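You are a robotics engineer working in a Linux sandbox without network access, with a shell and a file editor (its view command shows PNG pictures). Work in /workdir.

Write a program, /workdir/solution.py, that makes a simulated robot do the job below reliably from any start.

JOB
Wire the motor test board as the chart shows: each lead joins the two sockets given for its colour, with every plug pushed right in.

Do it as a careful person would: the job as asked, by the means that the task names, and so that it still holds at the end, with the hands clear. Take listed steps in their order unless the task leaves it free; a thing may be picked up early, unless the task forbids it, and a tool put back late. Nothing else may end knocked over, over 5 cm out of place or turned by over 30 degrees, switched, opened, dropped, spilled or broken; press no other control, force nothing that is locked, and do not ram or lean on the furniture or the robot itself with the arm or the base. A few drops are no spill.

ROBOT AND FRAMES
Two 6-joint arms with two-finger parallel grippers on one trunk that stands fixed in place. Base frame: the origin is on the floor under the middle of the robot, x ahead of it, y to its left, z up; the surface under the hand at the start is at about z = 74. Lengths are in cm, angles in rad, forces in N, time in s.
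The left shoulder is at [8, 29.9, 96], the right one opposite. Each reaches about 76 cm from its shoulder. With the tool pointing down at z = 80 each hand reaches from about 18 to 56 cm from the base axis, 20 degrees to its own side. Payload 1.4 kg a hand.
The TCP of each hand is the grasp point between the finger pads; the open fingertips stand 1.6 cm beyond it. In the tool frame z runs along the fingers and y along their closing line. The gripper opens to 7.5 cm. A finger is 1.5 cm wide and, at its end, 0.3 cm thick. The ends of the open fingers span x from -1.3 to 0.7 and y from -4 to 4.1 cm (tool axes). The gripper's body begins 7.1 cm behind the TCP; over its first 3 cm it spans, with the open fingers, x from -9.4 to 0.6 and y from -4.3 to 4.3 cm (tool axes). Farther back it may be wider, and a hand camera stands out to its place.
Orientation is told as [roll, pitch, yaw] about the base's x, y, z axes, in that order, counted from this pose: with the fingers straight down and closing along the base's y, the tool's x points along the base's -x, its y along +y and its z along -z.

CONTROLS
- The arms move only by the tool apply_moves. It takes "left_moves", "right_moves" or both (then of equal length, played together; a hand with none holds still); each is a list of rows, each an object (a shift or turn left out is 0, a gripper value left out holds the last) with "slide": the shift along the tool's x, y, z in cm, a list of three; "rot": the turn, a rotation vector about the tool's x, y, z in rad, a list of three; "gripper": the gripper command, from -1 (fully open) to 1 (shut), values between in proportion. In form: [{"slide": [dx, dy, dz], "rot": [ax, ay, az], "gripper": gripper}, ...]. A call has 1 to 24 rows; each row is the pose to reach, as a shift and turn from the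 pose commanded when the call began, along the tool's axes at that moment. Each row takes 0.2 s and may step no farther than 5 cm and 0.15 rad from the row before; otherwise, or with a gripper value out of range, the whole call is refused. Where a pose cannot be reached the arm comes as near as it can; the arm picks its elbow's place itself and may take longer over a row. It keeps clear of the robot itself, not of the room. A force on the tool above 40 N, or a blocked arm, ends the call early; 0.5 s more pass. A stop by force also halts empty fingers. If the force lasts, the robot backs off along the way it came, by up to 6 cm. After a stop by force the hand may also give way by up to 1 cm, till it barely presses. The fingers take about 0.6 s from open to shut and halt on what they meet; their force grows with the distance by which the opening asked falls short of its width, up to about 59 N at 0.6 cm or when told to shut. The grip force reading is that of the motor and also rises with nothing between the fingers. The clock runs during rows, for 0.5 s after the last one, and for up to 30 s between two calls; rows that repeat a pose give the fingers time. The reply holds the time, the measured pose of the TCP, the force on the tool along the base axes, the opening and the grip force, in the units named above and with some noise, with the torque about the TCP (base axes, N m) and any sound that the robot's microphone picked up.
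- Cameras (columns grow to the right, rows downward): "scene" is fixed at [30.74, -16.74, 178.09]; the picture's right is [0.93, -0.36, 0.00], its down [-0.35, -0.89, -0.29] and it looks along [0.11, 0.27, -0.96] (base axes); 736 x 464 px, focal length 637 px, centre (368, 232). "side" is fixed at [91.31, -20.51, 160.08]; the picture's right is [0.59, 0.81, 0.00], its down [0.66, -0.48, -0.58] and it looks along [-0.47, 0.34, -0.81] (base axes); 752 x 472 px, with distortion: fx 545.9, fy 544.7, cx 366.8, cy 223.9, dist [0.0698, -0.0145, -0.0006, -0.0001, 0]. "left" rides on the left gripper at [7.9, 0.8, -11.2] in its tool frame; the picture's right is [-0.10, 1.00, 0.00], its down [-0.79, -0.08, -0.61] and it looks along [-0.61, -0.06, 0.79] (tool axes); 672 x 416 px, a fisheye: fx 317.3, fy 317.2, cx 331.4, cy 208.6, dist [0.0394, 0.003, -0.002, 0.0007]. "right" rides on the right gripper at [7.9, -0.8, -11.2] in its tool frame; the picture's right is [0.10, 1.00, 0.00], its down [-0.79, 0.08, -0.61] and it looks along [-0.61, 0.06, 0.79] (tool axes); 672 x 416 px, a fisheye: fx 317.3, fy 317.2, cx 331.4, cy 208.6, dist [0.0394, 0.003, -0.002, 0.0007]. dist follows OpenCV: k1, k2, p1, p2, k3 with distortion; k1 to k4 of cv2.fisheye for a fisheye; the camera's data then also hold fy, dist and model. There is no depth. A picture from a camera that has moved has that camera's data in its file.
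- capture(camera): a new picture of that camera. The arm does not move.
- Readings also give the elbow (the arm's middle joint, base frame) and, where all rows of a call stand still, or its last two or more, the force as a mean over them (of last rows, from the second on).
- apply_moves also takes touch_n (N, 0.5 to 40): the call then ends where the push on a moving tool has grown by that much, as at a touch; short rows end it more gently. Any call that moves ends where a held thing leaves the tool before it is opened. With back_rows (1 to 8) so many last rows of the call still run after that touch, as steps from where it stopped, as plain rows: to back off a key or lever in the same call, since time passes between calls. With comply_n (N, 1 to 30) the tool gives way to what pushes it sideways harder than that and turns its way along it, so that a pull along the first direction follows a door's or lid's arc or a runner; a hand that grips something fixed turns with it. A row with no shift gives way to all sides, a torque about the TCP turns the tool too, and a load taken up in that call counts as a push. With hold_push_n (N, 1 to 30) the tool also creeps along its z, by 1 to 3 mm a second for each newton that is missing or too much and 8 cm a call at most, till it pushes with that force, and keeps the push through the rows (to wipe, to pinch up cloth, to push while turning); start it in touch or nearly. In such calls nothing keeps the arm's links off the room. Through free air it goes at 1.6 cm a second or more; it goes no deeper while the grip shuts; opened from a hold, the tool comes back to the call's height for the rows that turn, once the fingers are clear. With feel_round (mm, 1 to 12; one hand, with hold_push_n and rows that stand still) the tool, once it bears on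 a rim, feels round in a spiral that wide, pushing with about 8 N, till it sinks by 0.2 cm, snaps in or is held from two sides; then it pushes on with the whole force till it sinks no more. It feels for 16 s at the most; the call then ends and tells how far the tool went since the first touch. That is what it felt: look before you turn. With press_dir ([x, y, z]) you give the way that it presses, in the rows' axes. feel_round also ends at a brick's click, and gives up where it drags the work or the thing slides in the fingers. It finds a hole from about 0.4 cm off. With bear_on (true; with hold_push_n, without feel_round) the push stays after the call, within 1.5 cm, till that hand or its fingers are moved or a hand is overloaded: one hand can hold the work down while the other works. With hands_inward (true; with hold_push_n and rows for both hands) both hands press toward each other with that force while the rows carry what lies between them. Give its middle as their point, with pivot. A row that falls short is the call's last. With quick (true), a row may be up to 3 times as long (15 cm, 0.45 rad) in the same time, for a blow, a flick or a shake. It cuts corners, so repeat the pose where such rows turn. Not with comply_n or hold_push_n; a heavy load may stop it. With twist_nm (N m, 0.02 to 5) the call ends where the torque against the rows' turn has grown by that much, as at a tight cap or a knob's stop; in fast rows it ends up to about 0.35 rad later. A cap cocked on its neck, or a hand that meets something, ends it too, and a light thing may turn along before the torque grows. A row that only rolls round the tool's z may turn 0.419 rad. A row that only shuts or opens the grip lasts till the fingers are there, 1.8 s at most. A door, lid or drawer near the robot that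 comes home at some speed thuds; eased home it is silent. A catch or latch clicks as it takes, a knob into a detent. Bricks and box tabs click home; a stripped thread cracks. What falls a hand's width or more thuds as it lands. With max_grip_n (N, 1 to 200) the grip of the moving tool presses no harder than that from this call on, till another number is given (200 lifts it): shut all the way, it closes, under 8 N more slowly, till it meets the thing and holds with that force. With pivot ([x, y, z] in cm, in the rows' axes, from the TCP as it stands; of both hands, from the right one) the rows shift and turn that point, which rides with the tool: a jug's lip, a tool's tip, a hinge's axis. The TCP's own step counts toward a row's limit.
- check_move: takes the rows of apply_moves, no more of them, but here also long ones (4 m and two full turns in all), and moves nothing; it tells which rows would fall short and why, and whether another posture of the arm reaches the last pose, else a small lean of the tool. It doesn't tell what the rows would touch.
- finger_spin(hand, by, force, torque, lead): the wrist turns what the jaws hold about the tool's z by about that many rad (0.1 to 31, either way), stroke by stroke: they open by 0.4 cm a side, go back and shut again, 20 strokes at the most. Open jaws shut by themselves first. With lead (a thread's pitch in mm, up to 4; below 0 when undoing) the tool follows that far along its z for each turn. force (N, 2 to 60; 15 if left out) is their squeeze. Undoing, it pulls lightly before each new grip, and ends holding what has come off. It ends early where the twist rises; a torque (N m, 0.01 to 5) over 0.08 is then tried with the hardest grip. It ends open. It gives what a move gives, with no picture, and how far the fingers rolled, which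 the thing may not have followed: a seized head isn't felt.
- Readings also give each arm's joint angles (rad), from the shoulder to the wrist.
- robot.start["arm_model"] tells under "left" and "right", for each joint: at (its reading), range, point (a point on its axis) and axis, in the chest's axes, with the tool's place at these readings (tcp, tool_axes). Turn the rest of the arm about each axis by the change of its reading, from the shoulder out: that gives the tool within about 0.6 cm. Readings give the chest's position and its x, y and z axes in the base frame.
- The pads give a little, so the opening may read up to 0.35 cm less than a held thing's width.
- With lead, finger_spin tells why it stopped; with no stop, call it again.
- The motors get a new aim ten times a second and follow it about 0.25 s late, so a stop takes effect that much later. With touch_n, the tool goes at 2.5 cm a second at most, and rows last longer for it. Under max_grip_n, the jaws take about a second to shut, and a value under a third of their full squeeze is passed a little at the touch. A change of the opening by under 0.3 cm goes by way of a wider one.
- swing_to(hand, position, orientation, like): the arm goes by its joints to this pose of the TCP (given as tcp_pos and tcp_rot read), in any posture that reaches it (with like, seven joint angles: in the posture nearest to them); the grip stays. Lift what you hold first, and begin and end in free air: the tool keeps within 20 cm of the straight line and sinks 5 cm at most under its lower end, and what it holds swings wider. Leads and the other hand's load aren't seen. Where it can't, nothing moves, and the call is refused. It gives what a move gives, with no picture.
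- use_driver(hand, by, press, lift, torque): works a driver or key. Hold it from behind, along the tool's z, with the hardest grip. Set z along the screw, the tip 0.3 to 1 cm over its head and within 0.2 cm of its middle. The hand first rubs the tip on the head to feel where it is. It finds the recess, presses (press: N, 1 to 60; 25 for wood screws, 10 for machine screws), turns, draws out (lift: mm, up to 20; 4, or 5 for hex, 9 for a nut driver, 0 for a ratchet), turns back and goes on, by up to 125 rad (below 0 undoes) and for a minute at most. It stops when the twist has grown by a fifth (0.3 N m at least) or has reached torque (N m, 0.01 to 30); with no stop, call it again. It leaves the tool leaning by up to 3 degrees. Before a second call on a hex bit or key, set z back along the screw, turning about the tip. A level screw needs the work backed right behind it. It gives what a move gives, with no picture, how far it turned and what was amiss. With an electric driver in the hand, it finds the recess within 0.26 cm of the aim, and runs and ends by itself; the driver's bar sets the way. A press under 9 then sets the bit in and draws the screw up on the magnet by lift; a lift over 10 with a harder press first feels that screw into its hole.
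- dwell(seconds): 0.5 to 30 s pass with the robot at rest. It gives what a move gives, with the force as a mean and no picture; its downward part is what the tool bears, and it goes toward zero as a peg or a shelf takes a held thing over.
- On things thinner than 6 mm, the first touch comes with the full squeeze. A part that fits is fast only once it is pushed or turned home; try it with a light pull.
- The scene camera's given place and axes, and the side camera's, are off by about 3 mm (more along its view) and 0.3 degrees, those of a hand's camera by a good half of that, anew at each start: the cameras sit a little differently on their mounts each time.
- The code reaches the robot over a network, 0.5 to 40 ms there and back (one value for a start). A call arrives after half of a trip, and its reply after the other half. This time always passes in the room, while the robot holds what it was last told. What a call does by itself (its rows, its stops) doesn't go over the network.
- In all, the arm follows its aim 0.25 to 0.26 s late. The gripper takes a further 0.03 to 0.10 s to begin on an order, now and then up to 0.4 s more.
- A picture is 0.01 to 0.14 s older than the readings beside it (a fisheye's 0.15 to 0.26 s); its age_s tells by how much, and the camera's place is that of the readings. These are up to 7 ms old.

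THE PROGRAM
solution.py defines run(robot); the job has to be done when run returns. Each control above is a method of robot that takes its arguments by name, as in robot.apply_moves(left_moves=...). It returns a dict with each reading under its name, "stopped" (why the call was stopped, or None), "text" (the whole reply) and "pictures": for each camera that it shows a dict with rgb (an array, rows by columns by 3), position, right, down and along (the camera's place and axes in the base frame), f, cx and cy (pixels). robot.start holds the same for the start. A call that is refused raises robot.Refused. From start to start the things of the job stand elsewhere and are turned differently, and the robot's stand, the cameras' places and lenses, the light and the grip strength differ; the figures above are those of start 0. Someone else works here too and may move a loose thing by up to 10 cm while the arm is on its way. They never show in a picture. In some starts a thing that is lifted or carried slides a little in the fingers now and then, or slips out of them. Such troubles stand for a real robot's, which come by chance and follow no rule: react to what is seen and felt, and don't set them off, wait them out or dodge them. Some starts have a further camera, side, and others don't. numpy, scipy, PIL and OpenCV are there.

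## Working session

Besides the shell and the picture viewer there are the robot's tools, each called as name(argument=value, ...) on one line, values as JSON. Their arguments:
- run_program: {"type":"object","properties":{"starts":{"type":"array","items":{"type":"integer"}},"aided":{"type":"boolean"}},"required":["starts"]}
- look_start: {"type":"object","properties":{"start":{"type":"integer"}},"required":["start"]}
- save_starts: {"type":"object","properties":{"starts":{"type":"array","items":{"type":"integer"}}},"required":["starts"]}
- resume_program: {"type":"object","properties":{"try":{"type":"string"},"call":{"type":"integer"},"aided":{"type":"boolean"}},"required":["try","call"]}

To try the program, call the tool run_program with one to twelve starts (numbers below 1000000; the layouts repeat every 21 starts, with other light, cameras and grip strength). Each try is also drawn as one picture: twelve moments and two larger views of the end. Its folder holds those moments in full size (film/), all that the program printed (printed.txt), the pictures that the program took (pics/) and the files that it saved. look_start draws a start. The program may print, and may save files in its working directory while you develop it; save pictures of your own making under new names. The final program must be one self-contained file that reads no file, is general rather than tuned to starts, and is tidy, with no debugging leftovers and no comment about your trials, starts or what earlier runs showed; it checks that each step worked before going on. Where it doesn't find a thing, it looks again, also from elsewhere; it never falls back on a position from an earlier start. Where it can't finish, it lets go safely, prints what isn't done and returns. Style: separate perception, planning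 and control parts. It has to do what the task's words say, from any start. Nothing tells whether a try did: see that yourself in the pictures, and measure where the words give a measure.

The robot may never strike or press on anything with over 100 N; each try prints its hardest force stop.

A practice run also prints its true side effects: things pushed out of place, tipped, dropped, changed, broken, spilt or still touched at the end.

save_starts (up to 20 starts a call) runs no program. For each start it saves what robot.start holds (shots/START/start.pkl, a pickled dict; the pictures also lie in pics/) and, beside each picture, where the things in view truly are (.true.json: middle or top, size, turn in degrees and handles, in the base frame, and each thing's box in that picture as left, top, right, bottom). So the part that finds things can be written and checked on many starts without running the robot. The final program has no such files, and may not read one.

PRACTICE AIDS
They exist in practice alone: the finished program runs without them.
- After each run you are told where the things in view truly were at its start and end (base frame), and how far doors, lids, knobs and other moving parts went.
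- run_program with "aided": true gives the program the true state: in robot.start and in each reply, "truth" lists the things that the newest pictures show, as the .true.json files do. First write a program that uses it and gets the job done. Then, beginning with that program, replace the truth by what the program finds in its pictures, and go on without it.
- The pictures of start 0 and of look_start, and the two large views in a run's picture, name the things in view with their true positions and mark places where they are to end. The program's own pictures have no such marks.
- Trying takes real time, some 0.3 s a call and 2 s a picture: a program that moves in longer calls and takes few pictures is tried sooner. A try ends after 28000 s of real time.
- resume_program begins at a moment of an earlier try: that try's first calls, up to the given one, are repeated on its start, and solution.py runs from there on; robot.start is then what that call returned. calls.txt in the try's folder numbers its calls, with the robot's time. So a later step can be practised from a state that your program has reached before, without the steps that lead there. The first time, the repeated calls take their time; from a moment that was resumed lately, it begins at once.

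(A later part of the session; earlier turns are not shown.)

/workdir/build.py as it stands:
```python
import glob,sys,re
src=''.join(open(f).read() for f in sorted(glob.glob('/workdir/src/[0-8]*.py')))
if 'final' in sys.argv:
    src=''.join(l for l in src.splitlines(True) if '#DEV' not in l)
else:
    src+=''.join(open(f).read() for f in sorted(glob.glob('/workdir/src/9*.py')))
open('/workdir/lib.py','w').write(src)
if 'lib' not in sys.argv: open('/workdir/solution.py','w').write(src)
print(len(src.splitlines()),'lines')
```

run_program(starts=[105,211,317,423,529,635,741,847,953,1059,1165,1271])

```text
start 105: the program ran to its end; ended at 538 s after 382 calls; force stops 0; side effects: none; picture: runs/029_start105/film.png
truly, at the start (base frame, cm): blue test lead middle [30.0, 13.4, 74.3]; blue plug middle [31.4, 32.3, 74.6], turned -92.0 degrees; blue plug middle [28.5, -5.6, 74.6], turned -152.0 degrees; red test lead middle [33.9, 7.3, 74.3]; red plug middle [33.6, 26.3, 74.6], turned -66.0 degrees; red plug middle [32.8, -11.7, 74.6], turned -110.0 degrees; black test lead middle [37.7, 17.0, 74.3]; black plug middle [35.4, 35.8, 74.6], turned -68.0 degrees; black plug middle [39.0, -2.0, 74.6], turned -84.0 degrees; yellow test lead middle [40.7, 6.6, 74.3]; yellow plug middle [41.2, 25.6, 74.6], turned -89.0 degrees; yellow plug middle [39.7, -12.4, 74.6], turned -101.0 degrees; green test lead middle [45.6, 3.8, 74.3]; green plug middle [45.5, 22.8, 74.6], turned -62.0 degrees; green plug middle [45.4, -15.2, 74.6], turned -92.0 degrees; brown mailer left inner wall middle [41.3, -28.1, 74.1], turned to 0.0 degrees (shut 90.0, open 0.0)
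truly, at the end (base frame, cm): blue test lead middle [56.2, -3.2, 88.9]; blue plug middle [54.5, 4.0, 79.1], turned 180.0 degrees; blue plug middle [54.5, -9.8, 79.1], turned 0.0 degrees; red test lead middle [56.6, 27.9, 89.0]; red plug middle [54.5, 32.8, 79.1], turned 179.0 degrees; red plug middle [54.5, 23.2, 79.1], turned 30.0 degrees; black test lead middle [56.3, 9.3, 88.2]; black plug middle [54.5, 19.0, 79.1], turned 180.0 degrees; black plug middle [54.5, -0.1, 79.1], turned 1.0 degrees; yellow test lead middle [57.3, 20.7, 88.3]; yellow plug middle [54.5, 28.6, 79.1], turned 179.0 degrees; yellow plug middle [54.5, 13.6, 79.1], turned 0.0 degrees; green test lead middle [57.4, 1.8, 88.3]; green plug middle [54.5, 9.4, 79.1], turned 180.0 degrees; green plug middle [54.5, -5.5, 79.1], turned -1.0 degrees; toggle switch middle [60.5, 11.5, 79.3], turned to -18.0 degrees (shut -18.0, open 18.0)
truly, parts that move: brown mailer left inner wall turns from 90 (shut) to 0 (open) degrees: 0 at the start, 0 to 0 on the way, 0 at the end; toggle switch turns from -18 (shut) to 18 (open) degrees: -18 at the start, -18 to -18 on the way, -18 at the end
Chart: red joins FUSE IN and BATTERY +
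Chart: yellow joins FUSE OUT and SWITCH IN
Chart: green joins SWITCH OUT and METER +
Chart: blue joins MOTOR + and METER -
Chart: black joins BATTERY - and MOTOR -
All five leads are wired.

start 211: the program ran to its end; ended at 510 s after 368 calls; force stops 0; side effects: none; picture: runs/029_start211/film.png
truly, at the start (base frame, cm): blue test lead middle [38.8, -6.4, 74.3]; blue plug middle [39.5, 12.6, 74.6], turned -90.0 degrees; blue plug middle [38.0, -25.4, 74.6], turned -150.0 degrees; red test lead middle [27.6, -3.4, 74.3]; red plug middle [27.6, 15.6, 74.6], turned -2.0 degrees; red plug middle [27.3, -22.4, 74.6], turned -163.0 degrees; black test lead middle [32.1, 1.1, 74.3]; black plug middle [32.7, 20.1, 74.6], turned -64.0 degrees; black plug middle [31.2, -17.9, 74.6], turned -94.0 degrees; yellow test lead middle [36.9, 3.1, 74.3]; yellow plug middle [37.5, 22.1, 74.6], turned 14.0 degrees; yellow plug middle [36.1, -15.9, 74.6], turned 169.0 degrees; green test lead middle [40.6, 2.1, 74.3]; green plug middle [41.4, 21.1, 74.6], turned -65.0 degrees; green plug middle [39.5, -16.9, 74.6], turned -95.0 degrees; brown mailer left inner wall middle [36.3, -38.1, 74.1], turned to 0.0 degrees (shut 90.0, open 0.0)
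truly, at the end (base frame, cm): blue test lead middle [51.4, -13.2, 88.9]; blue plug middle [49.5, -6.0, 79.1], turned 177.0 degrees; blue plug middle [49.5, -19.8, 79.1], turned -1.0 degrees; red test lead middle [50.7, 17.7, 89.3]; red plug middle [49.5, 22.8, 79.1], turned 179.0 degrees; red plug middle [49.5, 13.2, 79.1], turned 0.0 degrees; black test lead middle [50.5, -0.8, 88.4]; black plug middle [49.5, 9.0, 79.1], turned 180.0 degrees; black plug middle [49.5, -10.2, 79.1], turned -1.0 degrees; yellow test lead middle [51.1, 10.9, 88.8]; yellow plug middle [49.5, 18.6, 79.1], turned 179.0 degrees; yellow plug middle [49.5, 3.6, 79.1], turned 1.0 degrees; green test lead middle [52.7, -8.3, 88.1]; green plug middle [49.5, -0.6, 79.1], turned 180.0 degrees; green plug middle [49.5, -15.6, 79.1], turned -1.0 degrees; toggle switch middle [55.5, 1.5, 79.3], turned to -18.0 degrees (shut -18.0, open 18.0)
truly, parts that move: brown mailer left inner wall turns from 90 (shut) to 0 (open) degrees: 0 at the start, 0 to 0 on the way, 0 at the end; toggle switch turns from -18 (shut) to 18 (open) degrees: -18 at the start, -18 to -18 on the way, -18 at the end
Chart: red joins FUSE IN and BATTERY +
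Chart: yellow joins FUSE OUT and SWITCH IN
Chart: green joins SWITCH OUT and METER +
Chart: blue joins MOTOR + and METER -
Chart: black joins BATTERY - and MOTOR -
All five leads are wired.

start 317: the program ran to its end; ended at 545 s after 392 calls; force stops 0; side effects: none; picture: runs/029_start317/film.png
truly, at the start (base frame, cm): blue test lead middle [29.7, 3.2, 74.3]; blue plug middle [27.8, 22.1, 74.6], turned -82.0 degrees; blue plug middle [31.5, -15.8, 74.6], turned -142.0 degrees; red test lead middle [38.7, -7.4, 74.3]; red plug middle [41.2, 11.3, 74.6], turned 41.0 degrees; red plug middle [37.3, -26.2, 74.6], turned 62.0 degrees; black test lead middle [40.2, 3.9, 74.4]; black plug middle [39.8, 22.9, 74.6], turned -56.0 degrees; black plug middle [39.8, -15.1, 74.6], turned -160.0 degrees; yellow test lead middle [43.3, 1.0, 74.3]; yellow plug middle [42.6, 20.0, 74.6], turned 24.0 degrees; yellow plug middle [43.8, -18.0, 74.6], turned 169.0 degrees; green test lead middle [46.4, 0.1, 74.3]; green plug middle [45.8, 19.1, 74.6], turned -60.0 degrees; green plug middle [46.7, -18.9, 74.6], turned -91.0 degrees; brown mailer left inner wall middle [41.3, -38.1, 74.1], turned to 0.0 degrees (shut 90.0, open 0.0)
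truly, at the end (base frame, cm): blue test lead middle [55.9, -13.1, 89.0]; blue plug middle [54.5, -6.0, 79.1], turned -180.0 degrees; blue plug middle [54.5, -19.8, 79.1], turned -1.0 degrees; red test lead middle [55.7, 17.8, 89.3]; red plug middle [54.5, 22.8, 79.1], turned -180.0 degrees; red plug middle [54.5, 13.2, 79.1], turned 0.0 degrees; black test lead middle [55.9, -0.8, 88.3]; black plug middle [54.5, 9.0, 79.1], turned 180.0 degrees; black plug middle [54.5, -10.2, 79.1], turned 0.0 degrees; yellow test lead middle [56.1, 10.9, 88.8]; yellow plug middle [54.5, 18.6, 79.1], turned 179.0 degrees; yellow plug middle [54.5, 3.6, 79.1], turned 0.0 degrees; green test lead middle [58.0, -8.2, 87.8]; green plug middle [54.5, -0.6, 79.1], turned 179.0 degrees; green plug middle [54.5, -15.6, 79.1], turned 0.0 degrees; toggle switch middle [60.5, 1.5, 79.3], turned to -18.0 degrees (shut -18.0, open 18.0)
truly, parts that move: brown mailer left inner wall turns from 90 (shut) to 0 (open) degrees: 0 at the start, 0 to 0 on the way, 0 at the end; toggle switch turns from -18 (shut) to 18 (open) degrees: -18 at the start, -18 to -18 on the way, -18 at the end
Chart: red joins FUSE IN and BATTERY +
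Chart: yellow joins FUSE OUT and SWITCH IN
Chart: green joins SWITCH OUT and METER +
Chart: blue joins MOTOR + and METER -
Chart: black joins BATTERY - and MOTOR -
All five leads are wired.

start 423: the program ran to its end; ended at 529 s after 372 calls; force stops 0; side effects: none; picture: runs/029_start423/film.png
truly, at the start (base frame, cm): blue test lead middle [35.4, -13.1, 74.3]; blue plug middle [30.8, 5.3, 74.6], turned 119.0 degrees; blue plug middle [42.3, -30.6, 74.6], turned -42.0 degrees; red test lead middle [45.7, -15.8, 74.3]; red plug middle [45.0, 3.2, 74.6], turned 49.0 degrees; red plug middle [47.6, -34.6, 74.6], turned 65.0 degrees; black test lead middle [36.1, -14.5, 74.4]; black plug middle [37.4, 4.3, 74.6], turned -133.0 degrees; black plug middle [38.5, -33.2, 74.6], turned -169.0 degrees; yellow test lead middle [41.6, -4.1, 74.3]; yellow plug middle [42.2, 14.9, 74.6], turned -72.0 degrees; yellow plug middle [40.5, -23.1, 74.6], turned -115.0 degrees; green test lead middle [47.5, -5.7, 74.3]; green plug middle [47.2, 13.3, 74.6], turned -80.0 degrees; green plug middle [48.5, -24.7, 74.6], turned -76.0 degrees; brown mailer left inner wall middle [41.3, -43.1, 74.1], turned to 0.0 degrees (shut 90.0, open 0.0)
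truly, at the end (base frame, cm): blue test lead middle [54.3, -18.3, 89.2]; blue plug middle [54.5, -11.0, 79.1], turned 180.0 degrees; blue plug middle [54.5, -24.8, 79.1], turned 0.0 degrees; red test lead middle [55.8, 11.8, 89.2]; red plug middle [54.5, 17.8, 79.1], turned -180.0 degrees; red plug middle [54.5, 8.2, 79.1], turned 1.0 degrees; black test lead middle [54.8, -6.1, 88.4]; black plug middle [54.5, 4.0, 79.1], turned 180.0 degrees; black plug middle [54.5, -15.2, 79.1], turned 0.0 degrees; yellow test lead middle [55.6, 6.0, 89.0]; yellow plug middle [54.5, 13.6, 79.1], turned 180.0 degrees; yellow plug middle [54.5, -1.4, 79.1], turned 0.0 degrees; green test lead middle [55.2, -13.8, 88.9]; green plug middle [54.5, -5.6, 79.1], turned -180.0 degrees; green plug middle [54.5, -20.6, 79.1], turned 0.0 degrees; toggle switch middle [60.5, -3.5, 79.3], turned to -18.0 degrees (shut -18.0, open 18.0)
truly, parts that move: brown mailer left inner wall turns from 90 (shut) to 0 (open) degrees: 0 at the start, 0 to 0 on the way, 0 at the end; toggle switch turns from -18 (shut) to 18 (open) degrees: -18 at the start, -18 to -18 on the way, -18 at the end
Chart: red joins FUSE IN and BATTERY +
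Chart: yellow joins FUSE OUT and SWITCH IN
Chart: green joins SWITCH OUT and METER +
Chart: blue joins MOTOR + and METER -
Chart: black joins BATTERY - and MOTOR -
All five leads are wired.

start 529: the program ran to its end; ended at 516 s after 368 calls; force stops 0; side effects: none; picture: runs/029_start529/film.png
truly, at the start (base frame, cm): blue test lead middle [23.1, -2.0, 74.3]; blue plug middle [23.1, 17.0, 74.6], turned -88.0 degrees; blue plug middle [22.9, -21.0, 74.6], turned -148.0 degrees; red test lead middle [29.4, 3.4, 74.3]; red plug middle [27.7, 22.3, 74.6], turned 3.0 degrees; red plug middle [30.9, -15.5, 74.6], turned -157.0 degrees; black test lead middle [35.2, -4.9, 74.3]; black plug middle [35.5, 14.1, 74.6], turned -63.0 degrees; black plug middle [34.8, -23.9, 74.6], turned -93.0 degrees; yellow test lead middle [39.9, -3.4, 74.3]; yellow plug middle [40.1, 15.6, 74.6], turned 18.0 degrees; yellow plug middle [39.5, -22.4, 74.6], turned 167.0 degrees; green test lead middle [43.1, 6.3, 74.3]; green plug middle [43.2, 25.3, 74.6], turned -62.0 degrees; green plug middle [42.7, -12.7, 74.6], turned -93.0 degrees; brown mailer left inner wall middle [36.3, -33.1, 74.1], turned to 0.0 degrees (shut 90.0, open 0.0)
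truly, at the end (base frame, cm): blue test lead middle [50.4, -8.0, 89.1]; blue plug middle [49.5, -1.0, 79.1], turned 180.0 degrees; blue plug middle [49.5, -14.8, 79.1], turned 0.0 degrees; red test lead middle [50.6, 22.9, 89.3]; red plug middle [49.5, 27.8, 79.1], turned 180.0 degrees; red plug middle [49.5, 18.2, 79.1], turned 10.0 degrees; black test lead middle [50.5, 4.3, 88.4]; black plug middle [49.5, 14.0, 79.1], turned 180.0 degrees; black plug middle [49.5, -5.2, 79.1], turned 0.0 degrees; yellow test lead middle [51.0, 16.0, 88.9]; yellow plug middle [49.5, 23.6, 79.1], turned 180.0 degrees; yellow plug middle [49.5, 8.6, 79.1], turned 0.0 degrees; green test lead middle [50.7, -3.6, 88.9]; green plug middle [49.5, 4.4, 79.1], turned -180.0 degrees; green plug middle [49.5, -10.6, 79.1], turned 1.0 degrees; toggle switch middle [55.5, 6.5, 79.3], turned to -18.0 degrees (shut -18.0, open 18.0)
truly, parts that move: brown mailer left inner wall turns from 90 (shut) to 0 (open) degrees: 0 at the start, 0 to 0 on the way, 0 at the end; toggle switch turns from -18 (shut) to 18 (open) degrees: -18 at the start, -18 to -18 on the way, -18 at the end
Chart: red joins FUSE IN and BATTERY +
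Chart: yellow joins FUSE OUT and SWITCH IN
Chart: green joins SWITCH OUT and METER +
Chart: blue joins MOTOR + and METER -
Chart: black joins BATTERY - and MOTOR -
All five leads are wired.

start 635: the program ran to its end; ended at 519 s after 369 calls; force stops 0; side effects: none; picture: runs/029_start635/film.png
truly, at the start (base frame, cm): blue test lead middle [32.4, -8.1, 74.4]; blue plug middle [28.5, 10.4, 74.6], turned -121.0 degrees; blue plug middle [35.1, -26.9, 74.6], turned -50.0 degrees; red test lead middle [32.1, 0.0, 74.3]; red plug middle [28.7, 18.2, 74.6], turned 39.0 degrees; red plug middle [30.8, -18.8, 74.6], turned -72.0 degrees; black test lead middle [37.4, 2.0, 74.3]; black plug middle [37.3, 21.0, 74.6], turned -62.0 degrees; black plug middle [37.3, -17.0, 74.6], turned -92.0 degrees; yellow test lead middle [41.5, -1.6, 74.3]; yellow plug middle [41.8, 17.4, 74.6], turned 18.0 degrees; yellow plug middle [40.9, -20.6, 74.6], turned 167.0 degrees; green test lead middle [46.6, -6.2, 74.3]; green plug middle [47.6, 12.8, 74.6], turned -65.0 degrees; green plug middle [45.4, -25.2, 74.6], turned -95.0 degrees; toggle switch middle [60.5, 1.5, 79.3], turned to -18.0 degrees (shut -18.0, open 18.0)
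truly, at the end (base frame, cm): blue test lead middle [56.1, -13.1, 89.0]; blue plug middle [54.5, -6.0, 79.1], turned 179.0 degrees; blue plug middle [54.5, -19.8, 79.1], turned 0.0 degrees; red test lead middle [55.7, 17.6, 89.3]; red plug middle [54.5, 22.8, 79.1], turned 180.0 degrees; red plug middle [54.5, 13.2, 79.1], turned 0.0 degrees; black test lead middle [55.8, -0.7, 88.4]; black plug middle [54.5, 9.0, 79.1], turned -180.0 degrees; black plug middle [54.5, -10.2, 79.1], turned -1.0 degrees; yellow test lead middle [56.1, 11.0, 88.8]; yellow plug middle [54.5, 18.6, 79.1], turned 180.0 degrees; yellow plug middle [54.5, 3.6, 79.1], turned 0.0 degrees; green test lead middle [57.8, -8.2, 88.0]; green plug middle [54.5, -0.6, 79.1], turned 180.0 degrees; green plug middle [54.5, -15.6, 79.1], turned 0.0 degrees; toggle switch middle [60.5, 1.5, 79.3], turned to -18.0 degrees (shut -18.0, open 18.0)
truly, parts that move: toggle switch turns from -18 (shut) to 18 (open) degrees: -18 at the start, -18 to -18 on the way, -18 at the end; brown mailer left inner wall turns from 90 (shut) to 0 (open) degrees: 0 at the start, 0 to 0 on the way, 0 at the end
Chart: red joins FUSE IN and BATTERY +
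Chart: yellow joins FUSE OUT and SWITCH IN
Chart: green joins SWITCH OUT and METER +
Chart: blue joins MOTOR + and METER -
Chart: black joins BATTERY - and MOTOR -
All five leads are wired.

start 741: the program ran to its end; ended at 508 s after 368 calls; force stops 0; side effects: none; picture: runs/029_start741/film.png
truly, at the start (base frame, cm): blue test lead middle [28.1, -14.7, 74.4]; blue plug middle [24.1, 3.7, 74.6], turned 99.0 degrees; blue plug middle [35.2, -32.3, 74.6], turned -82.0 degrees; red test lead middle [26.4, -11.6, 74.3]; red plug middle [28.4, 7.3, 74.6], turned -7.0 degrees; red plug middle [24.4, -30.4, 74.6], turned -40.0 degrees; black test lead middle [30.7, -11.0, 74.4]; black plug middle [32.1, 8.0, 74.6], turned -98.0 degrees; black plug middle [27.0, -29.5, 74.6], turned 73.0 degrees; yellow test lead middle [34.4, 0.5, 74.3]; yellow plug middle [32.0, 19.3, 74.6], turned 22.0 degrees; yellow plug middle [36.3, -18.4, 74.6], turned 108.0 degrees; green test lead middle [38.2, -0.1, 74.3]; green plug middle [35.6, 18.7, 74.6], turned -54.0 degrees; green plug middle [40.5, -19.0, 74.6], turned -85.0 degrees; toggle switch middle [55.5, -3.5, 79.3], turned to -18.0 degrees (shut -18.0, open 18.0)
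truly, at the end (base frame, cm): blue test lead middle [50.5, -18.4, 89.1]; blue plug middle [49.5, -11.0, 79.1], turned 180.0 degrees; blue plug middle [49.5, -24.8, 79.1], turned -1.0 degrees; red test lead middle [50.7, 12.7, 89.3]; red plug middle [49.5, 17.8, 79.1], turned 180.0 degrees; red plug middle [49.5, 8.2, 79.1], turned 0.0 degrees; black test lead middle [50.5, -5.7, 88.4]; black plug middle [49.5, 4.0, 79.1], turned 180.0 degrees; black plug middle [49.5, -15.2, 79.1], turned 0.0 degrees; yellow test lead middle [51.2, 5.9, 88.8]; yellow plug middle [49.5, 13.6, 79.1], turned 180.0 degrees; yellow plug middle [49.5, -1.4, 79.1], turned 0.0 degrees; green test lead middle [51.1, -13.4, 88.8]; green plug middle [49.5, -5.6, 79.1], turned 180.0 degrees; green plug middle [49.5, -20.6, 79.1], turned 0.0 degrees; toggle switch middle [55.5, -3.5, 79.3], turned to -18.0 degrees (shut -18.0, open 18.0)
truly, parts that move: toggle switch turns from -18 (shut) to 18 (open) degrees: -18 at the start, -18 to -18 on the way, -18 at the end; brown mailer left inner wall turns from 90 (shut) to 0 (open) degrees: 0 at the start, 0 to 0 on the way, 0 at the end
Chart: red joins FUSE IN and BATTERY +
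Chart: yellow joins FUSE OUT and SWITCH IN
Chart: green joins SWITCH OUT and METER +
Chart: blue joins MOTOR + and METER -
Chart: black joins BATTERY - and MOTOR -
All five leads are wired.

start 847: the program ran to its end; ended at 513 s after 360 calls; force stops 0; side effects: none; picture: runs/029_start847/film.png
truly, at the start (base frame, cm): blue test lead middle [25.5, 4.4, 74.3]; blue plug middle [24.1, 23.3, 74.6], turned -89.0 degrees; blue plug middle [26.7, -14.6, 74.6], turned -98.0 degrees; red test lead middle [30.6, -4.4, 74.4]; red plug middle [33.5, 14.4, 74.6], turned 49.0 degrees; red plug middle [30.4, -23.0, 74.6], turned 27.0 degrees; black test lead middle [29.8, 9.9, 74.3]; black plug middle [27.5, 28.8, 74.6], turned -83.0 degrees; black plug middle [33.6, -8.7, 74.6], turned -66.0 degrees; yellow test lead middle [35.9, -0.9, 74.3]; yellow plug middle [35.6, 18.1, 74.6], turned 23.0 degrees; yellow plug middle [35.9, -19.9, 74.6], turned 167.0 degrees; green test lead middle [40.7, 6.7, 74.3]; green plug middle [41.7, 25.6, 74.6], turned -65.0 degrees; green plug middle [39.5, -12.3, 74.6], turned -95.0 degrees; toggle switch middle [55.5, 6.5, 79.3], turned to -18.0 degrees (shut -18.0, open 18.0)
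truly, at the end (base frame, cm): blue test lead middle [51.0, -8.1, 89.0]; blue plug middle [49.5, -1.0, 79.1], turned -180.0 degrees; blue plug middle [49.5, -14.8, 79.1], turned 0.0 degrees; red test lead middle [51.3, 22.7, 89.2]; red plug middle [49.5, 27.8, 79.1], turned 180.0 degrees; red plug middle [49.5, 18.2, 79.1], turned 10.0 degrees; black test lead middle [51.0, 4.4, 88.3]; black plug middle [49.5, 14.0, 79.1], turned -180.0 degrees; black plug middle [49.5, -5.2, 79.1], turned 1.0 degrees; yellow test lead middle [51.5, 16.0, 88.7]; yellow plug middle [49.5, 23.6, 79.1], turned -178.0 degrees; yellow plug middle [49.5, 8.6, 79.1], turned 0.0 degrees; green test lead middle [51.5, -3.4, 88.7]; green plug middle [49.5, 4.4, 79.1], turned 180.0 degrees; green plug middle [49.5, -10.6, 79.1], turned 0.0 degrees; toggle switch middle [55.5, 6.5, 79.3], turned to -18.0 degrees (shut -18.0, open 18.0)
truly, parts that move: toggle switch turns from -18 (shut) to 18 (open) degrees: -18 at the start, -18 to -18 on the way, -18 at the end; brown mailer left inner wall turns from 90 (shut) to 0 (open) degrees: 0 at the start, 0 to 0 on the way, 0 at the end
Chart: red joins FUSE IN and BATTERY +
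Chart: yellow joins FUSE OUT and SWITCH IN
Chart: green joins SWITCH OUT and METER +
Chart: blue joins MOTOR + and METER -
Chart: black joins BATTERY - and MOTOR -
All five leads are wired.

start 953: the program ran to its end; ended at 652 s after 428 calls; force stops 0; side effects: none; picture: runs/029_start953/film.png
truly, at the start (base frame, cm): blue test lead middle [19.0, 8.5, 74.3]; blue plug middle [18.2, 27.5, 74.6], turned -86.0 degrees; blue plug middle [19.6, -10.5, 74.6], turned -146.0 degrees; red test lead middle [23.3, 5.9, 74.3]; red plug middle [23.7, 24.9, 74.6], turned -3.0 degrees; red plug middle [22.8, -13.0, 74.6], turned -164.0 degrees; black test lead middle [28.9, 10.9, 74.4]; black plug middle [27.5, 29.8, 74.6], turned 8.0 degrees; black plug middle [32.2, -7.7, 74.6], turned 108.0 degrees; yellow test lead middle [30.6, 1.4, 74.3]; yellow plug middle [33.3, 20.2, 74.6], turned 81.0 degrees; yellow plug middle [27.8, -17.3, 74.6], turned 147.0 degrees; green test lead middle [33.1, 10.1, 74.3]; green plug middle [31.0, 29.0, 74.6], turned 71.0 degrees; green plug middle [35.0, -8.8, 74.6], turned -42.0 degrees; toggle switch middle [50.5, 6.5, 79.3], turned to -18.0 degrees (shut -18.0, open 18.0)
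truly, at the end (base frame, cm): blue test lead middle [19.0, 8.5, 74.3]; blue plug middle [18.2, 27.5, 74.6], turned -86.0 degrees; blue plug middle [19.6, -10.5, 74.6], turned -146.0 degrees; red test lead middle [45.4, 22.9, 89.3]; red plug middle [44.5, 27.8, 79.1], turned 179.0 degrees; red plug middle [44.5, 18.2, 79.1], turned 11.0 degrees; black test lead middle [45.6, 4.0, 88.3]; black plug middle [44.5, 14.0, 79.1], turned 180.0 degrees; black plug middle [44.5, -5.2, 79.1], turned 1.0 degrees; yellow test lead middle [45.7, 16.0, 88.9]; yellow plug middle [44.5, 23.6, 79.1], turned -177.0 degrees; yellow plug middle [44.5, 8.6, 79.1], turned 1.0 degrees; green test lead middle [45.4, -3.2, 89.0]; green plug middle [44.5, 4.4, 79.1], turned -179.0 degrees; green plug middle [44.5, -10.6, 79.1], turned 1.0 degrees; brown mailer left inner wall middle [31.3, -33.1, 74.1], turned to 0.0 degrees (shut 90.0, open 0.0)
truly, parts that move: toggle switch turns from -18 (shut) to 18 (open) degrees: -18 at the start, -18 to -18 on the way, -18 at the end; brown mailer left inner wall turns from 90 (shut) to 0 (open) degrees: 0 at the start, 0 to 0 on the way, 0 at the end
Chart: red joins FUSE IN and BATTERY +
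Chart: yellow joins FUSE OUT and SWITCH IN
Chart: green joins SWITCH OUT and METER +
Chart: blue joins MOTOR + and METER -
Chart: black joins BATTERY - and MOTOR -
Setback: the left hand has no room to take the blue plug
Setback: the left hand has no room to take the blue plug
Setback: the left hand has no room to take the blue plug
Setback: the left hand has no room to take the blue plug
Setback: the left hand has no room to take the blue plug
Setback: the left hand has no room to take the blue plug
Setback: the left hand has no room to take the blue plug
Setback: the left hand has no room to take the blue plug
Setback: the left hand has no room to take the blue plug
Setback: the left hand has no room to take the blue plug
Setback: the left hand has no room to take the blue plug
Setback: the left hand has no room to take the blue plug
Setback: the left hand has no room to take the blue plug
Setback: the left hand has no room to take the blue plug
Giving up: there were too many setbacks
Not wired: blue

start 1059: the program ran to its end; ended at 549 s after 388 calls; force stops 0; side effects: none; picture: runs/029_start1059/film.png
truly, at the start (base frame, cm): blue test lead middle [31.0, -11.0, 74.3]; blue plug middle [31.7, 8.0, 74.6], turned -160.0 degrees; blue plug middle [29.9, -30.0, 74.6], turned -173.0 degrees; red test lead middle [26.3, -0.9, 74.3]; red plug middle [22.9, 17.8, 74.6], turned -47.0 degrees; red plug middle [28.3, -19.8, 74.6], turned -139.0 degrees; black test lead middle [37.1, -9.0, 74.3]; black plug middle [33.0, 9.5, 74.6], turned -72.0 degrees; black plug middle [39.2, -27.9, 74.6], turned -94.0 degrees; yellow test lead middle [35.7, 6.6, 74.4]; yellow plug middle [34.1, 25.5, 74.6], turned -64.0 degrees; yellow plug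 middle [35.8, -12.4, 74.6], turned 80.0 degrees; green test lead middle [43.2, 0.2, 74.3]; green plug middle [43.1, 19.2, 74.6], turned -62.0 degrees; green plug middle [43.1, -18.8, 74.6], turned -92.0 degrees; brown mailer left inner wall middle [36.3, -38.1, 74.1], turned to 0.0 degrees (shut 90.0, open 0.0)
truly, at the end (base frame, cm): blue test lead middle [50.8, -13.0, 89.1]; blue plug middle [49.5, -6.0, 79.1], turned -178.0 degrees; blue plug middle [49.5, -19.8, 79.1], turned 0.0 degrees; red test lead middle [50.7, 17.7, 89.3]; red plug middle [49.5, 22.8, 79.1], turned 180.0 degrees; red plug middle [49.5, 13.2, 79.1], turned 0.0 degrees; black test lead middle [50.2, -0.8, 88.4]; black plug middle [49.5, 9.0, 79.1], turned -179.0 degrees; black plug middle [49.5, -10.2, 79.1], turned 0.0 degrees; yellow test lead middle [51.1, 11.0, 88.8]; yellow plug middle [49.5, 18.6, 79.1], turned 180.0 degrees; yellow plug middle [49.5, 3.6, 79.1], turned 0.0 degrees; green test lead middle [51.0, -8.5, 88.8]; green plug middle [49.5, -0.6, 79.1], turned 180.0 degrees; green plug middle [49.5, -15.6, 79.1], turned 0.0 degrees; toggle switch middle [55.5, 1.5, 79.3], turned to -18.0 degrees (shut -18.0, open 18.0)
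truly, parts that move: brown mailer left inner wall turns from 90 (shut) to 0 (open) degrees: 0 at the start, 0 to 0 on the way, 0 at the end; toggle switch turns from -18 (shut) to 18 (open) degrees: -18 at the start, -18 to -18 on the way, -18 at the end
Chart: red joins FUSE IN and BATTERY +
Chart: yellow joins FUSE OUT and SWITCH IN
Chart: green joins SWITCH OUT and METER +
Chart: blue joins MOTOR + and METER -
Chart: black joins BATTERY - and MOTOR -
The left fingers closed to 0.0 cm, which isn't a plug's width.
The left fingers closed to 0.0 cm, which isn't a plug's width.
Setback: the left hand got no hold of the black plug
All five leads are wired.

start 1165: the program ran to its end; ended at 517 s after 366 calls; force stops 0; side effects: none; picture: runs/029_start1165/film.png
truly, at the start (base frame, cm): blue test lead middle [29.1, 12.4, 74.3]; blue plug middle [30.3, 31.4, 74.6], turned -92.0 degrees; blue plug middle [27.8, -6.5, 74.6], turned -152.0 degrees; red test lead middle [36.3, 1.6, 74.3]; red plug middle [35.9, 20.6, 74.6], turned -1.0 degrees; red plug middle [36.4, -17.4, 74.6], turned -161.0 degrees; black test lead middle [45.7, 0.3, 74.3]; black plug middle [45.3, 19.3, 74.6], turned -61.0 degrees; black plug middle [45.8, -18.7, 74.6], turned -91.0 degrees; yellow test lead middle [43.3, 9.0, 74.3]; yellow plug middle [42.7, 28.0, 74.6], turned 17.0 degrees; yellow plug middle [43.5, -10.0, 74.6], turned 172.0 degrees; green test lead middle [47.9, 11.0, 74.3]; green plug middle [47.4, 30.0, 74.6], turned -61.0 degrees; green plug middle [48.1, -8.0, 74.6], turned -91.0 degrees; brown mailer left front ear middle [32.3, -35.9, 74.1], turned to -0.0 degrees (shut 90.0, open 0.0)
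truly, at the end (base frame, cm): blue test lead middle [56.0, -3.2, 89.0]; blue plug middle [54.5, 4.0, 79.1], turned 180.0 degrees; blue plug middle [54.5, -9.8, 79.1], turned -1.0 degrees; red test lead middle [56.8, 27.9, 88.9]; red plug middle [54.5, 32.8, 79.1], turned 178.0 degrees; red plug middle [54.5, 23.2, 79.1], turned 29.0 degrees; black test lead middle [57.4, 9.4, 87.7]; black plug middle [54.5, 19.0, 79.1], turned 179.0 degrees; black plug middle [54.5, -0.2, 79.1], turned -1.0 degrees; yellow test lead middle [57.3, 20.7, 88.3]; yellow plug middle [54.5, 28.6, 79.1], turned 179.0 degrees; yellow plug middle [54.5, 13.6, 79.1], turned 1.0 degrees; green test lead middle [56.1, 1.5, 88.8]; green plug middle [54.5, 9.4, 79.1], turned 179.0 degrees; green plug middle [54.5, -5.6, 79.1], turned 0.0 degrees; toggle switch middle [60.5, 11.5, 79.3], turned to -18.0 degrees (shut -18.0, open 18.0)
truly, parts that move: brown mailer left front ear turns from 90 (shut) to 0 (open) degrees: -0 at the start, -0 to -0 on the way, -0 at the end; toggle switch turns from -18 (shut) to 18 (open) degrees: -18 at the start, -18 to -18 on the way, -18 at the end; brown mailer left inner wall turns from 90 (shut) to 0 (open) degrees: 0 at the start, 0 to 0 on the way, 0 at the end
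Chart: red joins FUSE IN and BATTERY +
Chart: yellow joins FUSE OUT and SWITCH IN
Chart: green joins SWITCH OUT and METER +
Chart: blue joins MOTOR + and METER -
Chart: black joins BATTERY - and MOTOR -
All five leads are wired.

start 1271: the program ran to its end; ended at 530 s after 380 calls; force stops 0; side effects: none; picture: runs/029_start1271/film.png
truly, at the start (base frame, cm): blue test lead middle [19.5, 3.6, 74.3]; blue plug middle [19.3, 22.6, 74.6], turned -161.0 degrees; blue plug middle [19.5, -15.4, 74.6], turned -117.0 degrees; red test lead middle [29.8, 2.7, 74.4]; red plug middle [21.5, 19.5, 74.6], turned 123.0 degrees; red plug middle [34.6, -15.6, 74.6], turned 13.0 degrees; black test lead middle [26.9, 14.4, 74.3]; black plug middle [24.7, 33.2, 74.6], turned 76.0 degrees; black plug middle [28.5, -4.6, 74.6], turned 95.0 degrees; yellow test lead middle [31.1, 4.8, 74.4]; yellow plug middle [30.7, 23.6, 74.6], turned 24.0 degrees; yellow plug middle [30.6, -14.1, 74.6], turned -176.0 degrees; green test lead middle [37.8, 13.9, 74.3]; green plug middle [38.0, 32.9, 74.6], turned -63.0 degrees; green plug middle [37.3, -5.1, 74.6], turned -93.0 degrees; toggle switch middle [50.5, 11.5, 79.3], turned to -18.0 degrees (shut -18.0, open 18.0)
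truly, at the end (base frame, cm): blue test lead middle [45.8, -3.1, 89.1]; blue plug middle [44.5, 4.0, 79.1], turned 180.0 degrees; blue plug middle [44.5, -9.8, 79.1], turned 0.0 degrees; red test lead middle [45.8, 27.9, 89.3]; red plug middle [44.5, 32.8, 79.1], turned 180.0 degrees; red plug middle [44.5, 23.2, 79.1], turned 20.0 degrees; black test lead middle [45.6, 9.4, 88.4]; black plug middle [44.5, 19.0, 79.1], turned 179.0 degrees; black plug middle [44.5, -0.2, 79.1], turned 0.0 degrees; yellow test lead middle [46.3, 21.0, 88.8]; yellow plug middle [44.5, 28.6, 79.1], turned 180.0 degrees; yellow plug middle [44.5, 13.6, 79.1], turned 0.0 degrees; green test lead middle [45.9, 1.6, 88.8]; green plug middle [44.5, 9.4, 79.1], turned 180.0 degrees; green plug middle [44.5, -5.6, 79.1], turned 0.0 degrees; toggle switch middle [50.5, 11.5, 79.3], turned to -18.0 degrees (shut -18.0, open 18.0)
truly, parts that move: toggle switch turns from -18 (shut) to 18 (open) degrees: -18 at the start, -18 to -18 on the way, -18 at the end; brown mailer left inner wall turns from 90 (shut) to 0 (open) degrees: 0 at the start, 0 to 0 on the way, 0 at the end
Chart: red joins FUSE IN and BATTERY +
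Chart: yellow joins FUSE OUT and SWITCH IN
Chart: green joins SWITCH OUT and METER +
Chart: blue joins MOTOR + and METER -
Chart: black joins BATTERY - and MOTOR -
All five leads are wired.
```

```bash
cd /workdir; ls runs/029_start1059/; grep -n "" runs/029_start1059/calls.txt | sed -n 1,12p | cut -c1-200; ls runs/029_start1059/pics | wc -l; grep -c capture runs/029_start1059/calls.txt; awk '/capture/{n++; printf "%s:%s ", n, $0; print ""}' runs/029_start1059/calls.txt | sed -n 40,75p | cut -c1-80
```

```text
calls.txt
film
film.png
pics
printed.txt
solution.py
1:1 0.8 s swing_to
2:2 1.5 s swing_to
3:3 4.9 s apply_moves
4:4 4.9 s capture
5:5 5.5 s capture
6:6 5.9 s capture
7:7 7.7 s apply_moves
8:8 7.7 s capture
9:9 8.0 s capture
10:10 10.5 s apply_moves
11:11 10.5 s capture
12:12 10.8 s capture
174
83
40:173 247.7 s capture 
41:174 247.9 s capture 
42:176 255.1 s capture 
43:183 265.1 s capture 
44:189 274.1 s capture 
45:190 274.4 s capture 
46:193 278.7 s capture 
47:195 279.9 s capture 
48:214 310.6 s capture 
49:215 310.8 s capture 
50:218 315.3 s capture 
51:221 317.4 s capture 
52:224 319.6 s capture 
53:245 348.7 s capture 
54:246 348.9 s capture 
55:248 351.1 s capture 
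56:249 351.4 s capture 
57:251 357.2 s capture 
58:257 366.4 s capture 
59:264 376.2 s capture 
60:265 376.5 s capture 
61:268 381.2 s capture 
62:270 382.6 s capture 
63:290 416.8 s capture 
64:291 417.0 s capture 
65:294 421.3 s capture 
66:297 423.4 s capture 
67:316 449.8 s capture 
68:317 450.0 s capture 
69:319 452.2 s capture 
70:320 452.4 s capture 
71:322 457.7 s capture 
72:330 468.5 s capture 
73:332 471.0 s capture 
74:339 482.2 s capture 
75:340 482.6 s capture 
```

View /workdir/runs/029_start953/film.png

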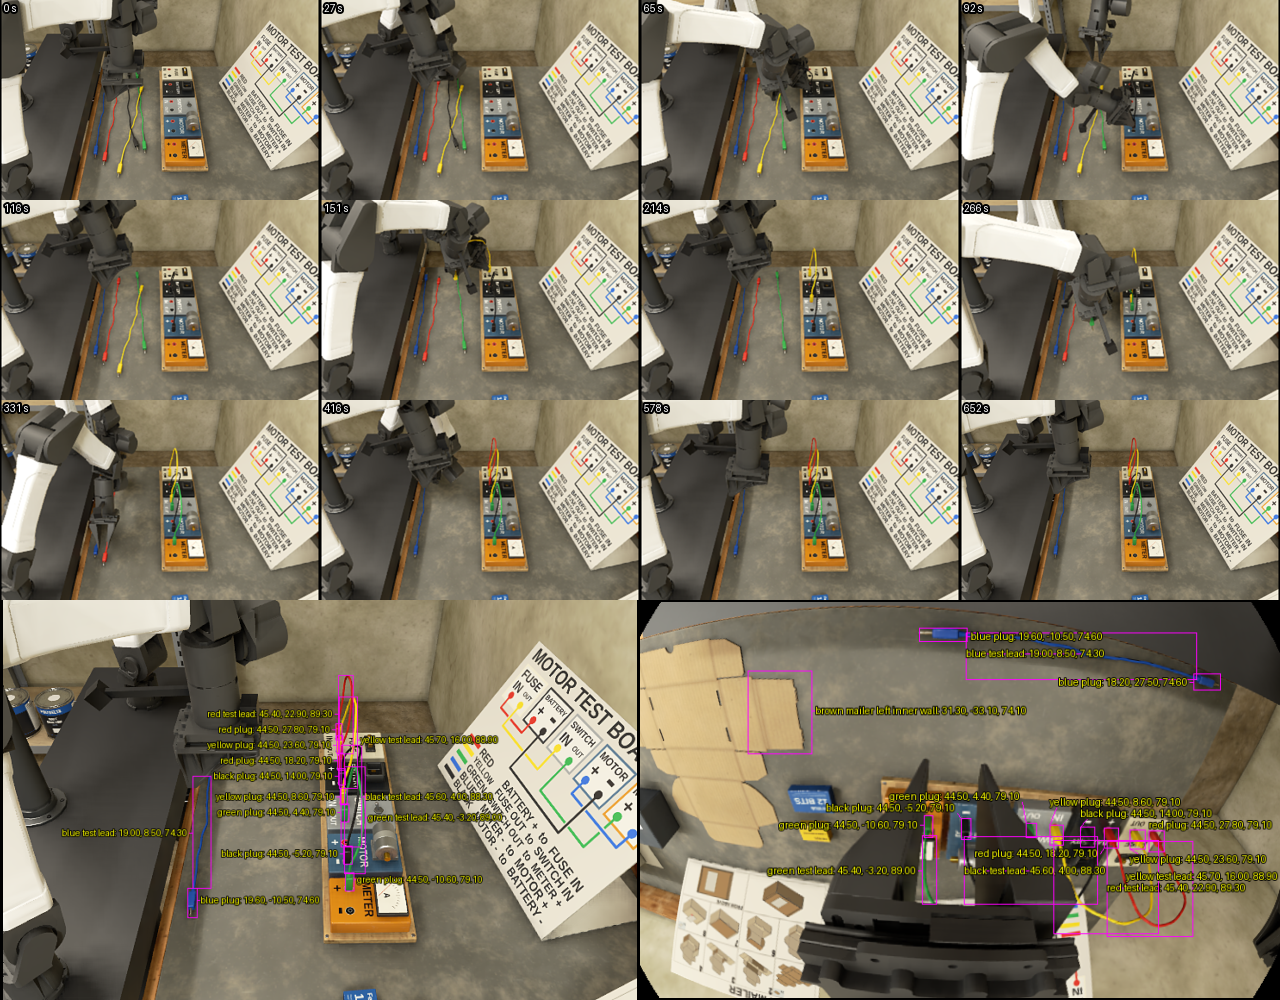

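```bash
cd /workdir; python3 build.py; sed -n 8,50p runs/029_start1059/calls.txt | grep -n capture | head -0; awk '/capture/{n++; printf "%s:%s | ", n, $1}' runs/029_start1059/calls.txt; ls runs/029_start1059/pics | head -20
```

```text
2235 lines
1:4 | 2:5 | 3:6 | 4:8 | 5:9 | 6:11 | 7:12 | 8:14 | 9:20 | 10:26 | 11:27 | 12:30 | 13:34 | 14:55 | 15:56 | 16:59 | 17:62 | 18:79 | 19:80 | 20:82 | 21:83 | 22:85 | 23:91 | 24:97 | 25:98 | 26:101 | 27:104 | 28:124 | 29:125 | 30:128 | 31:131 | 32:149 | 33:150 | 34:152 | 35:153 | 36:155 | 37:162 | 38:170 | 39:171 | 40:173 | 41:174 | 42:176 | 43:183 | 44:189 | 45:190 | 46:193 | 47:195 | 48:214 | 49:215 | 50:218 | 51:221 | 52:224 | 53:245 | 54:246 | 55:248 | 56:249 | 57:251 | 58:257 | 59:264 | 60:265 | 61:268 | 62:270 | 63:290 | 64:291 | 65:294 | 66:297 | 67:316 | 68:317 | 69:319 | 70:320 | 71:322 | 72:330 | 73:332 | 74:339 | 75:340 | 76:343 | 77:346 | 78:363 | 79:364 | 80:367 | 81:370 | 82:387 | 83:388 | 000_left.json
000_left.png
000_right.json
000_right.png
000_scene.json
000_scene.png
000_side.json
000_side.png
004_left.json
004_left.png
005_right.json
005_right.png
007_scene.json
007_scene.png
009_left.json
009_left.png
010_right.json
010_right.png
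012_left.json
012_left.png
```

run_program(starts=[953,1059], aided=true)

```text
start 953: the program ran to its end; ended at 608 s after 415 calls; force stops 0; side effects: none; picture: runs/030_start953/film.png
truly, at the start (base frame, cm): blue test lead middle [19.0, 8.5, 74.3]; blue plug middle [18.2, 27.5, 74.6], turned -86.0 degrees; blue plug middle [19.6, -10.5, 74.6], turned -146.0 degrees; red test lead middle [23.3, 5.9, 74.3]; red plug middle [23.7, 24.9, 74.6], turned -3.0 degrees; red plug middle [22.8, -13.0, 74.6], turned -164.0 degrees; black test lead middle [28.9, 10.9, 74.4]; black plug middle [27.5, 29.8, 74.6], turned 8.0 degrees; black plug middle [32.2, -7.7, 74.6], turned 108.0 degrees; yellow test lead middle [30.6, 1.4, 74.3]; yellow plug middle [33.3, 20.2, 74.6], turned 81.0 degrees; yellow plug middle [27.8, -17.3, 74.6], turned 147.0 degrees; green test lead middle [33.1, 10.1, 74.3]; green plug middle [31.0, 29.0, 74.6], turned 71.0 degrees; green plug middle [35.0, -8.8, 74.6], turned -42.0 degrees; toggle switch middle [50.5, 6.5, 79.3], turned to -18.0 degrees (shut -18.0, open 18.0)
truly, at the end (base frame, cm): blue test lead middle [45.5, -8.0, 89.1]; blue plug middle [44.5, -1.0, 79.1], turned 179.0 degrees; blue plug middle [44.5, -14.8, 79.1], turned 1.0 degrees; red test lead middle [45.5, 22.8, 89.3]; red plug middle [44.5, 27.8, 79.1], turned 180.0 degrees; red plug middle [44.5, 18.2, 79.1], turned 11.0 degrees; black test lead middle [45.8, 4.2, 88.3]; black plug middle [44.5, 14.0, 79.1], turned -180.0 degrees; black plug middle [44.5, -5.2, 79.1], turned 0.0 degrees; yellow test lead middle [45.8, 16.1, 88.9]; yellow plug middle [44.5, 23.6, 79.1], turned -176.0 degrees; yellow plug middle [44.5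, 8.6, 79.1], turned 0.0 degrees; green test lead middle [45.4, -3.3, 88.9]; green plug middle [44.5, 4.4, 79.1], turned 180.0 degrees; green plug middle [44.5, -10.6, 79.1], turned 0.0 degrees; toggle switch middle [50.5, 6.5, 79.3], turned to -18.0 degrees (shut -18.0, open 18.0)
truly, parts that move: toggle switch turns from -18 (shut) to 18 (open) degrees: -18 at the start, -18 to -18 on the way, -18 at the end; brown mailer left inner wall turns from 90 (shut) to 0 (open) degrees: 0 at the start, 0 to 0 on the way, 0 at the end
Chart: red joins FUSE IN and BATTERY +
Chart: yellow joins FUSE OUT and SWITCH IN
Chart: green joins SWITCH OUT and METER +
Chart: blue joins MOTOR + and METER -
Chart: black joins BATTERY - and MOTOR -
Setback: the left hand has no room to take the blue plug
Setback: the left hand has no room to take the blue plug
All five leads are wired.

start 1059: the program ran to its end; ended at 518 s after 358 calls; force stops 0; side effects: none; picture: runs/030_start1059/film.png
truly, at the start (base frame, cm): blue test lead middle [31.0, -11.0, 74.3]; blue plug middle [31.7, 8.0, 74.6], turned -160.0 degrees; blue plug middle [29.9, -30.0, 74.6], turned -173.0 degrees; red test lead middle [26.3, -0.9, 74.3]; red plug middle [22.9, 17.8, 74.6], turned -47.0 degrees; red plug middle [28.3, -19.8, 74.6], turned -139.0 degrees; black test lead middle [37.1, -9.0, 74.3]; black plug middle [33.0, 9.5, 74.6], turned -72.0 degrees; black plug middle [39.2, -27.9, 74.6], turned -94.0 degrees; yellow test lead middle [35.7, 6.6, 74.4]; yellow plug middle [34.1, 25.5, 74.6], turned -64.0 degrees; yellow plug middle [35.8, -12.4, 74.6], turned 80.0 degrees; green test lead middle [43.2, 0.2, 74.3]; green plug middle [43.1, 19.2, 74.6], turned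 -62.0 degrees; green plug middle [43.1, -18.8, 74.6], turned -92.0 degrees; brown mailer left inner wall middle [36.3, -38.1, 74.1], turned to 0.0 degrees (shut 90.0, open 0.0)
truly, at the end (base frame, cm): blue test lead middle [50.3, -13.0, 89.1]; blue plug middle [49.5, -6.0, 79.1], turned 180.0 degrees; blue plug middle [49.5, -19.8, 79.1], turned -1.0 degrees; red test lead middle [50.7, 17.7, 89.3]; red plug middle [49.5, 22.8, 79.1], turned -180.0 degrees; red plug middle [49.5, 13.2, 79.1], turned 1.0 degrees; black test lead middle [50.1, -0.9, 88.4]; black plug middle [49.5, 9.0, 79.1], turned -179.0 degrees; black plug middle [49.5, -10.2, 79.1], turned 0.0 degrees; yellow test lead middle [51.1, 11.0, 88.8]; yellow plug middle [49.5, 18.6, 79.1], turned 180.0 degrees; yellow plug middle [49.5, 3.6, 79.1], turned 0.0 degrees; green test lead middle [50.5, -8.5, 88.9]; green plug middle [49.5, -0.6, 79.1], turned -180.0 degrees; green plug middle [49.5, -15.6, 79.1], turned 0.0 degrees; toggle switch middle [55.5, 1.5, 79.3], turned to -18.0 degrees (shut -18.0, open 18.0)
truly, parts that move: brown mailer left inner wall turns from 90 (shut) to 0 (open) degrees: 0 at the start, 0 to 0 on the way, 0 at the end; toggle switch turns from -18 (shut) to 18 (open) degrees: -18 at the start, -18 to -18 on the way, -18 at the end
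Chart: red joins FUSE IN and BATTERY +
Chart: yellow joins FUSE OUT and SWITCH IN
Chart: green joins SWITCH OUT and METER +
Chart: blue joins MOTOR + and METER -
Chart: black joins BATTERY - and MOTOR -
All five leads are wired.
```

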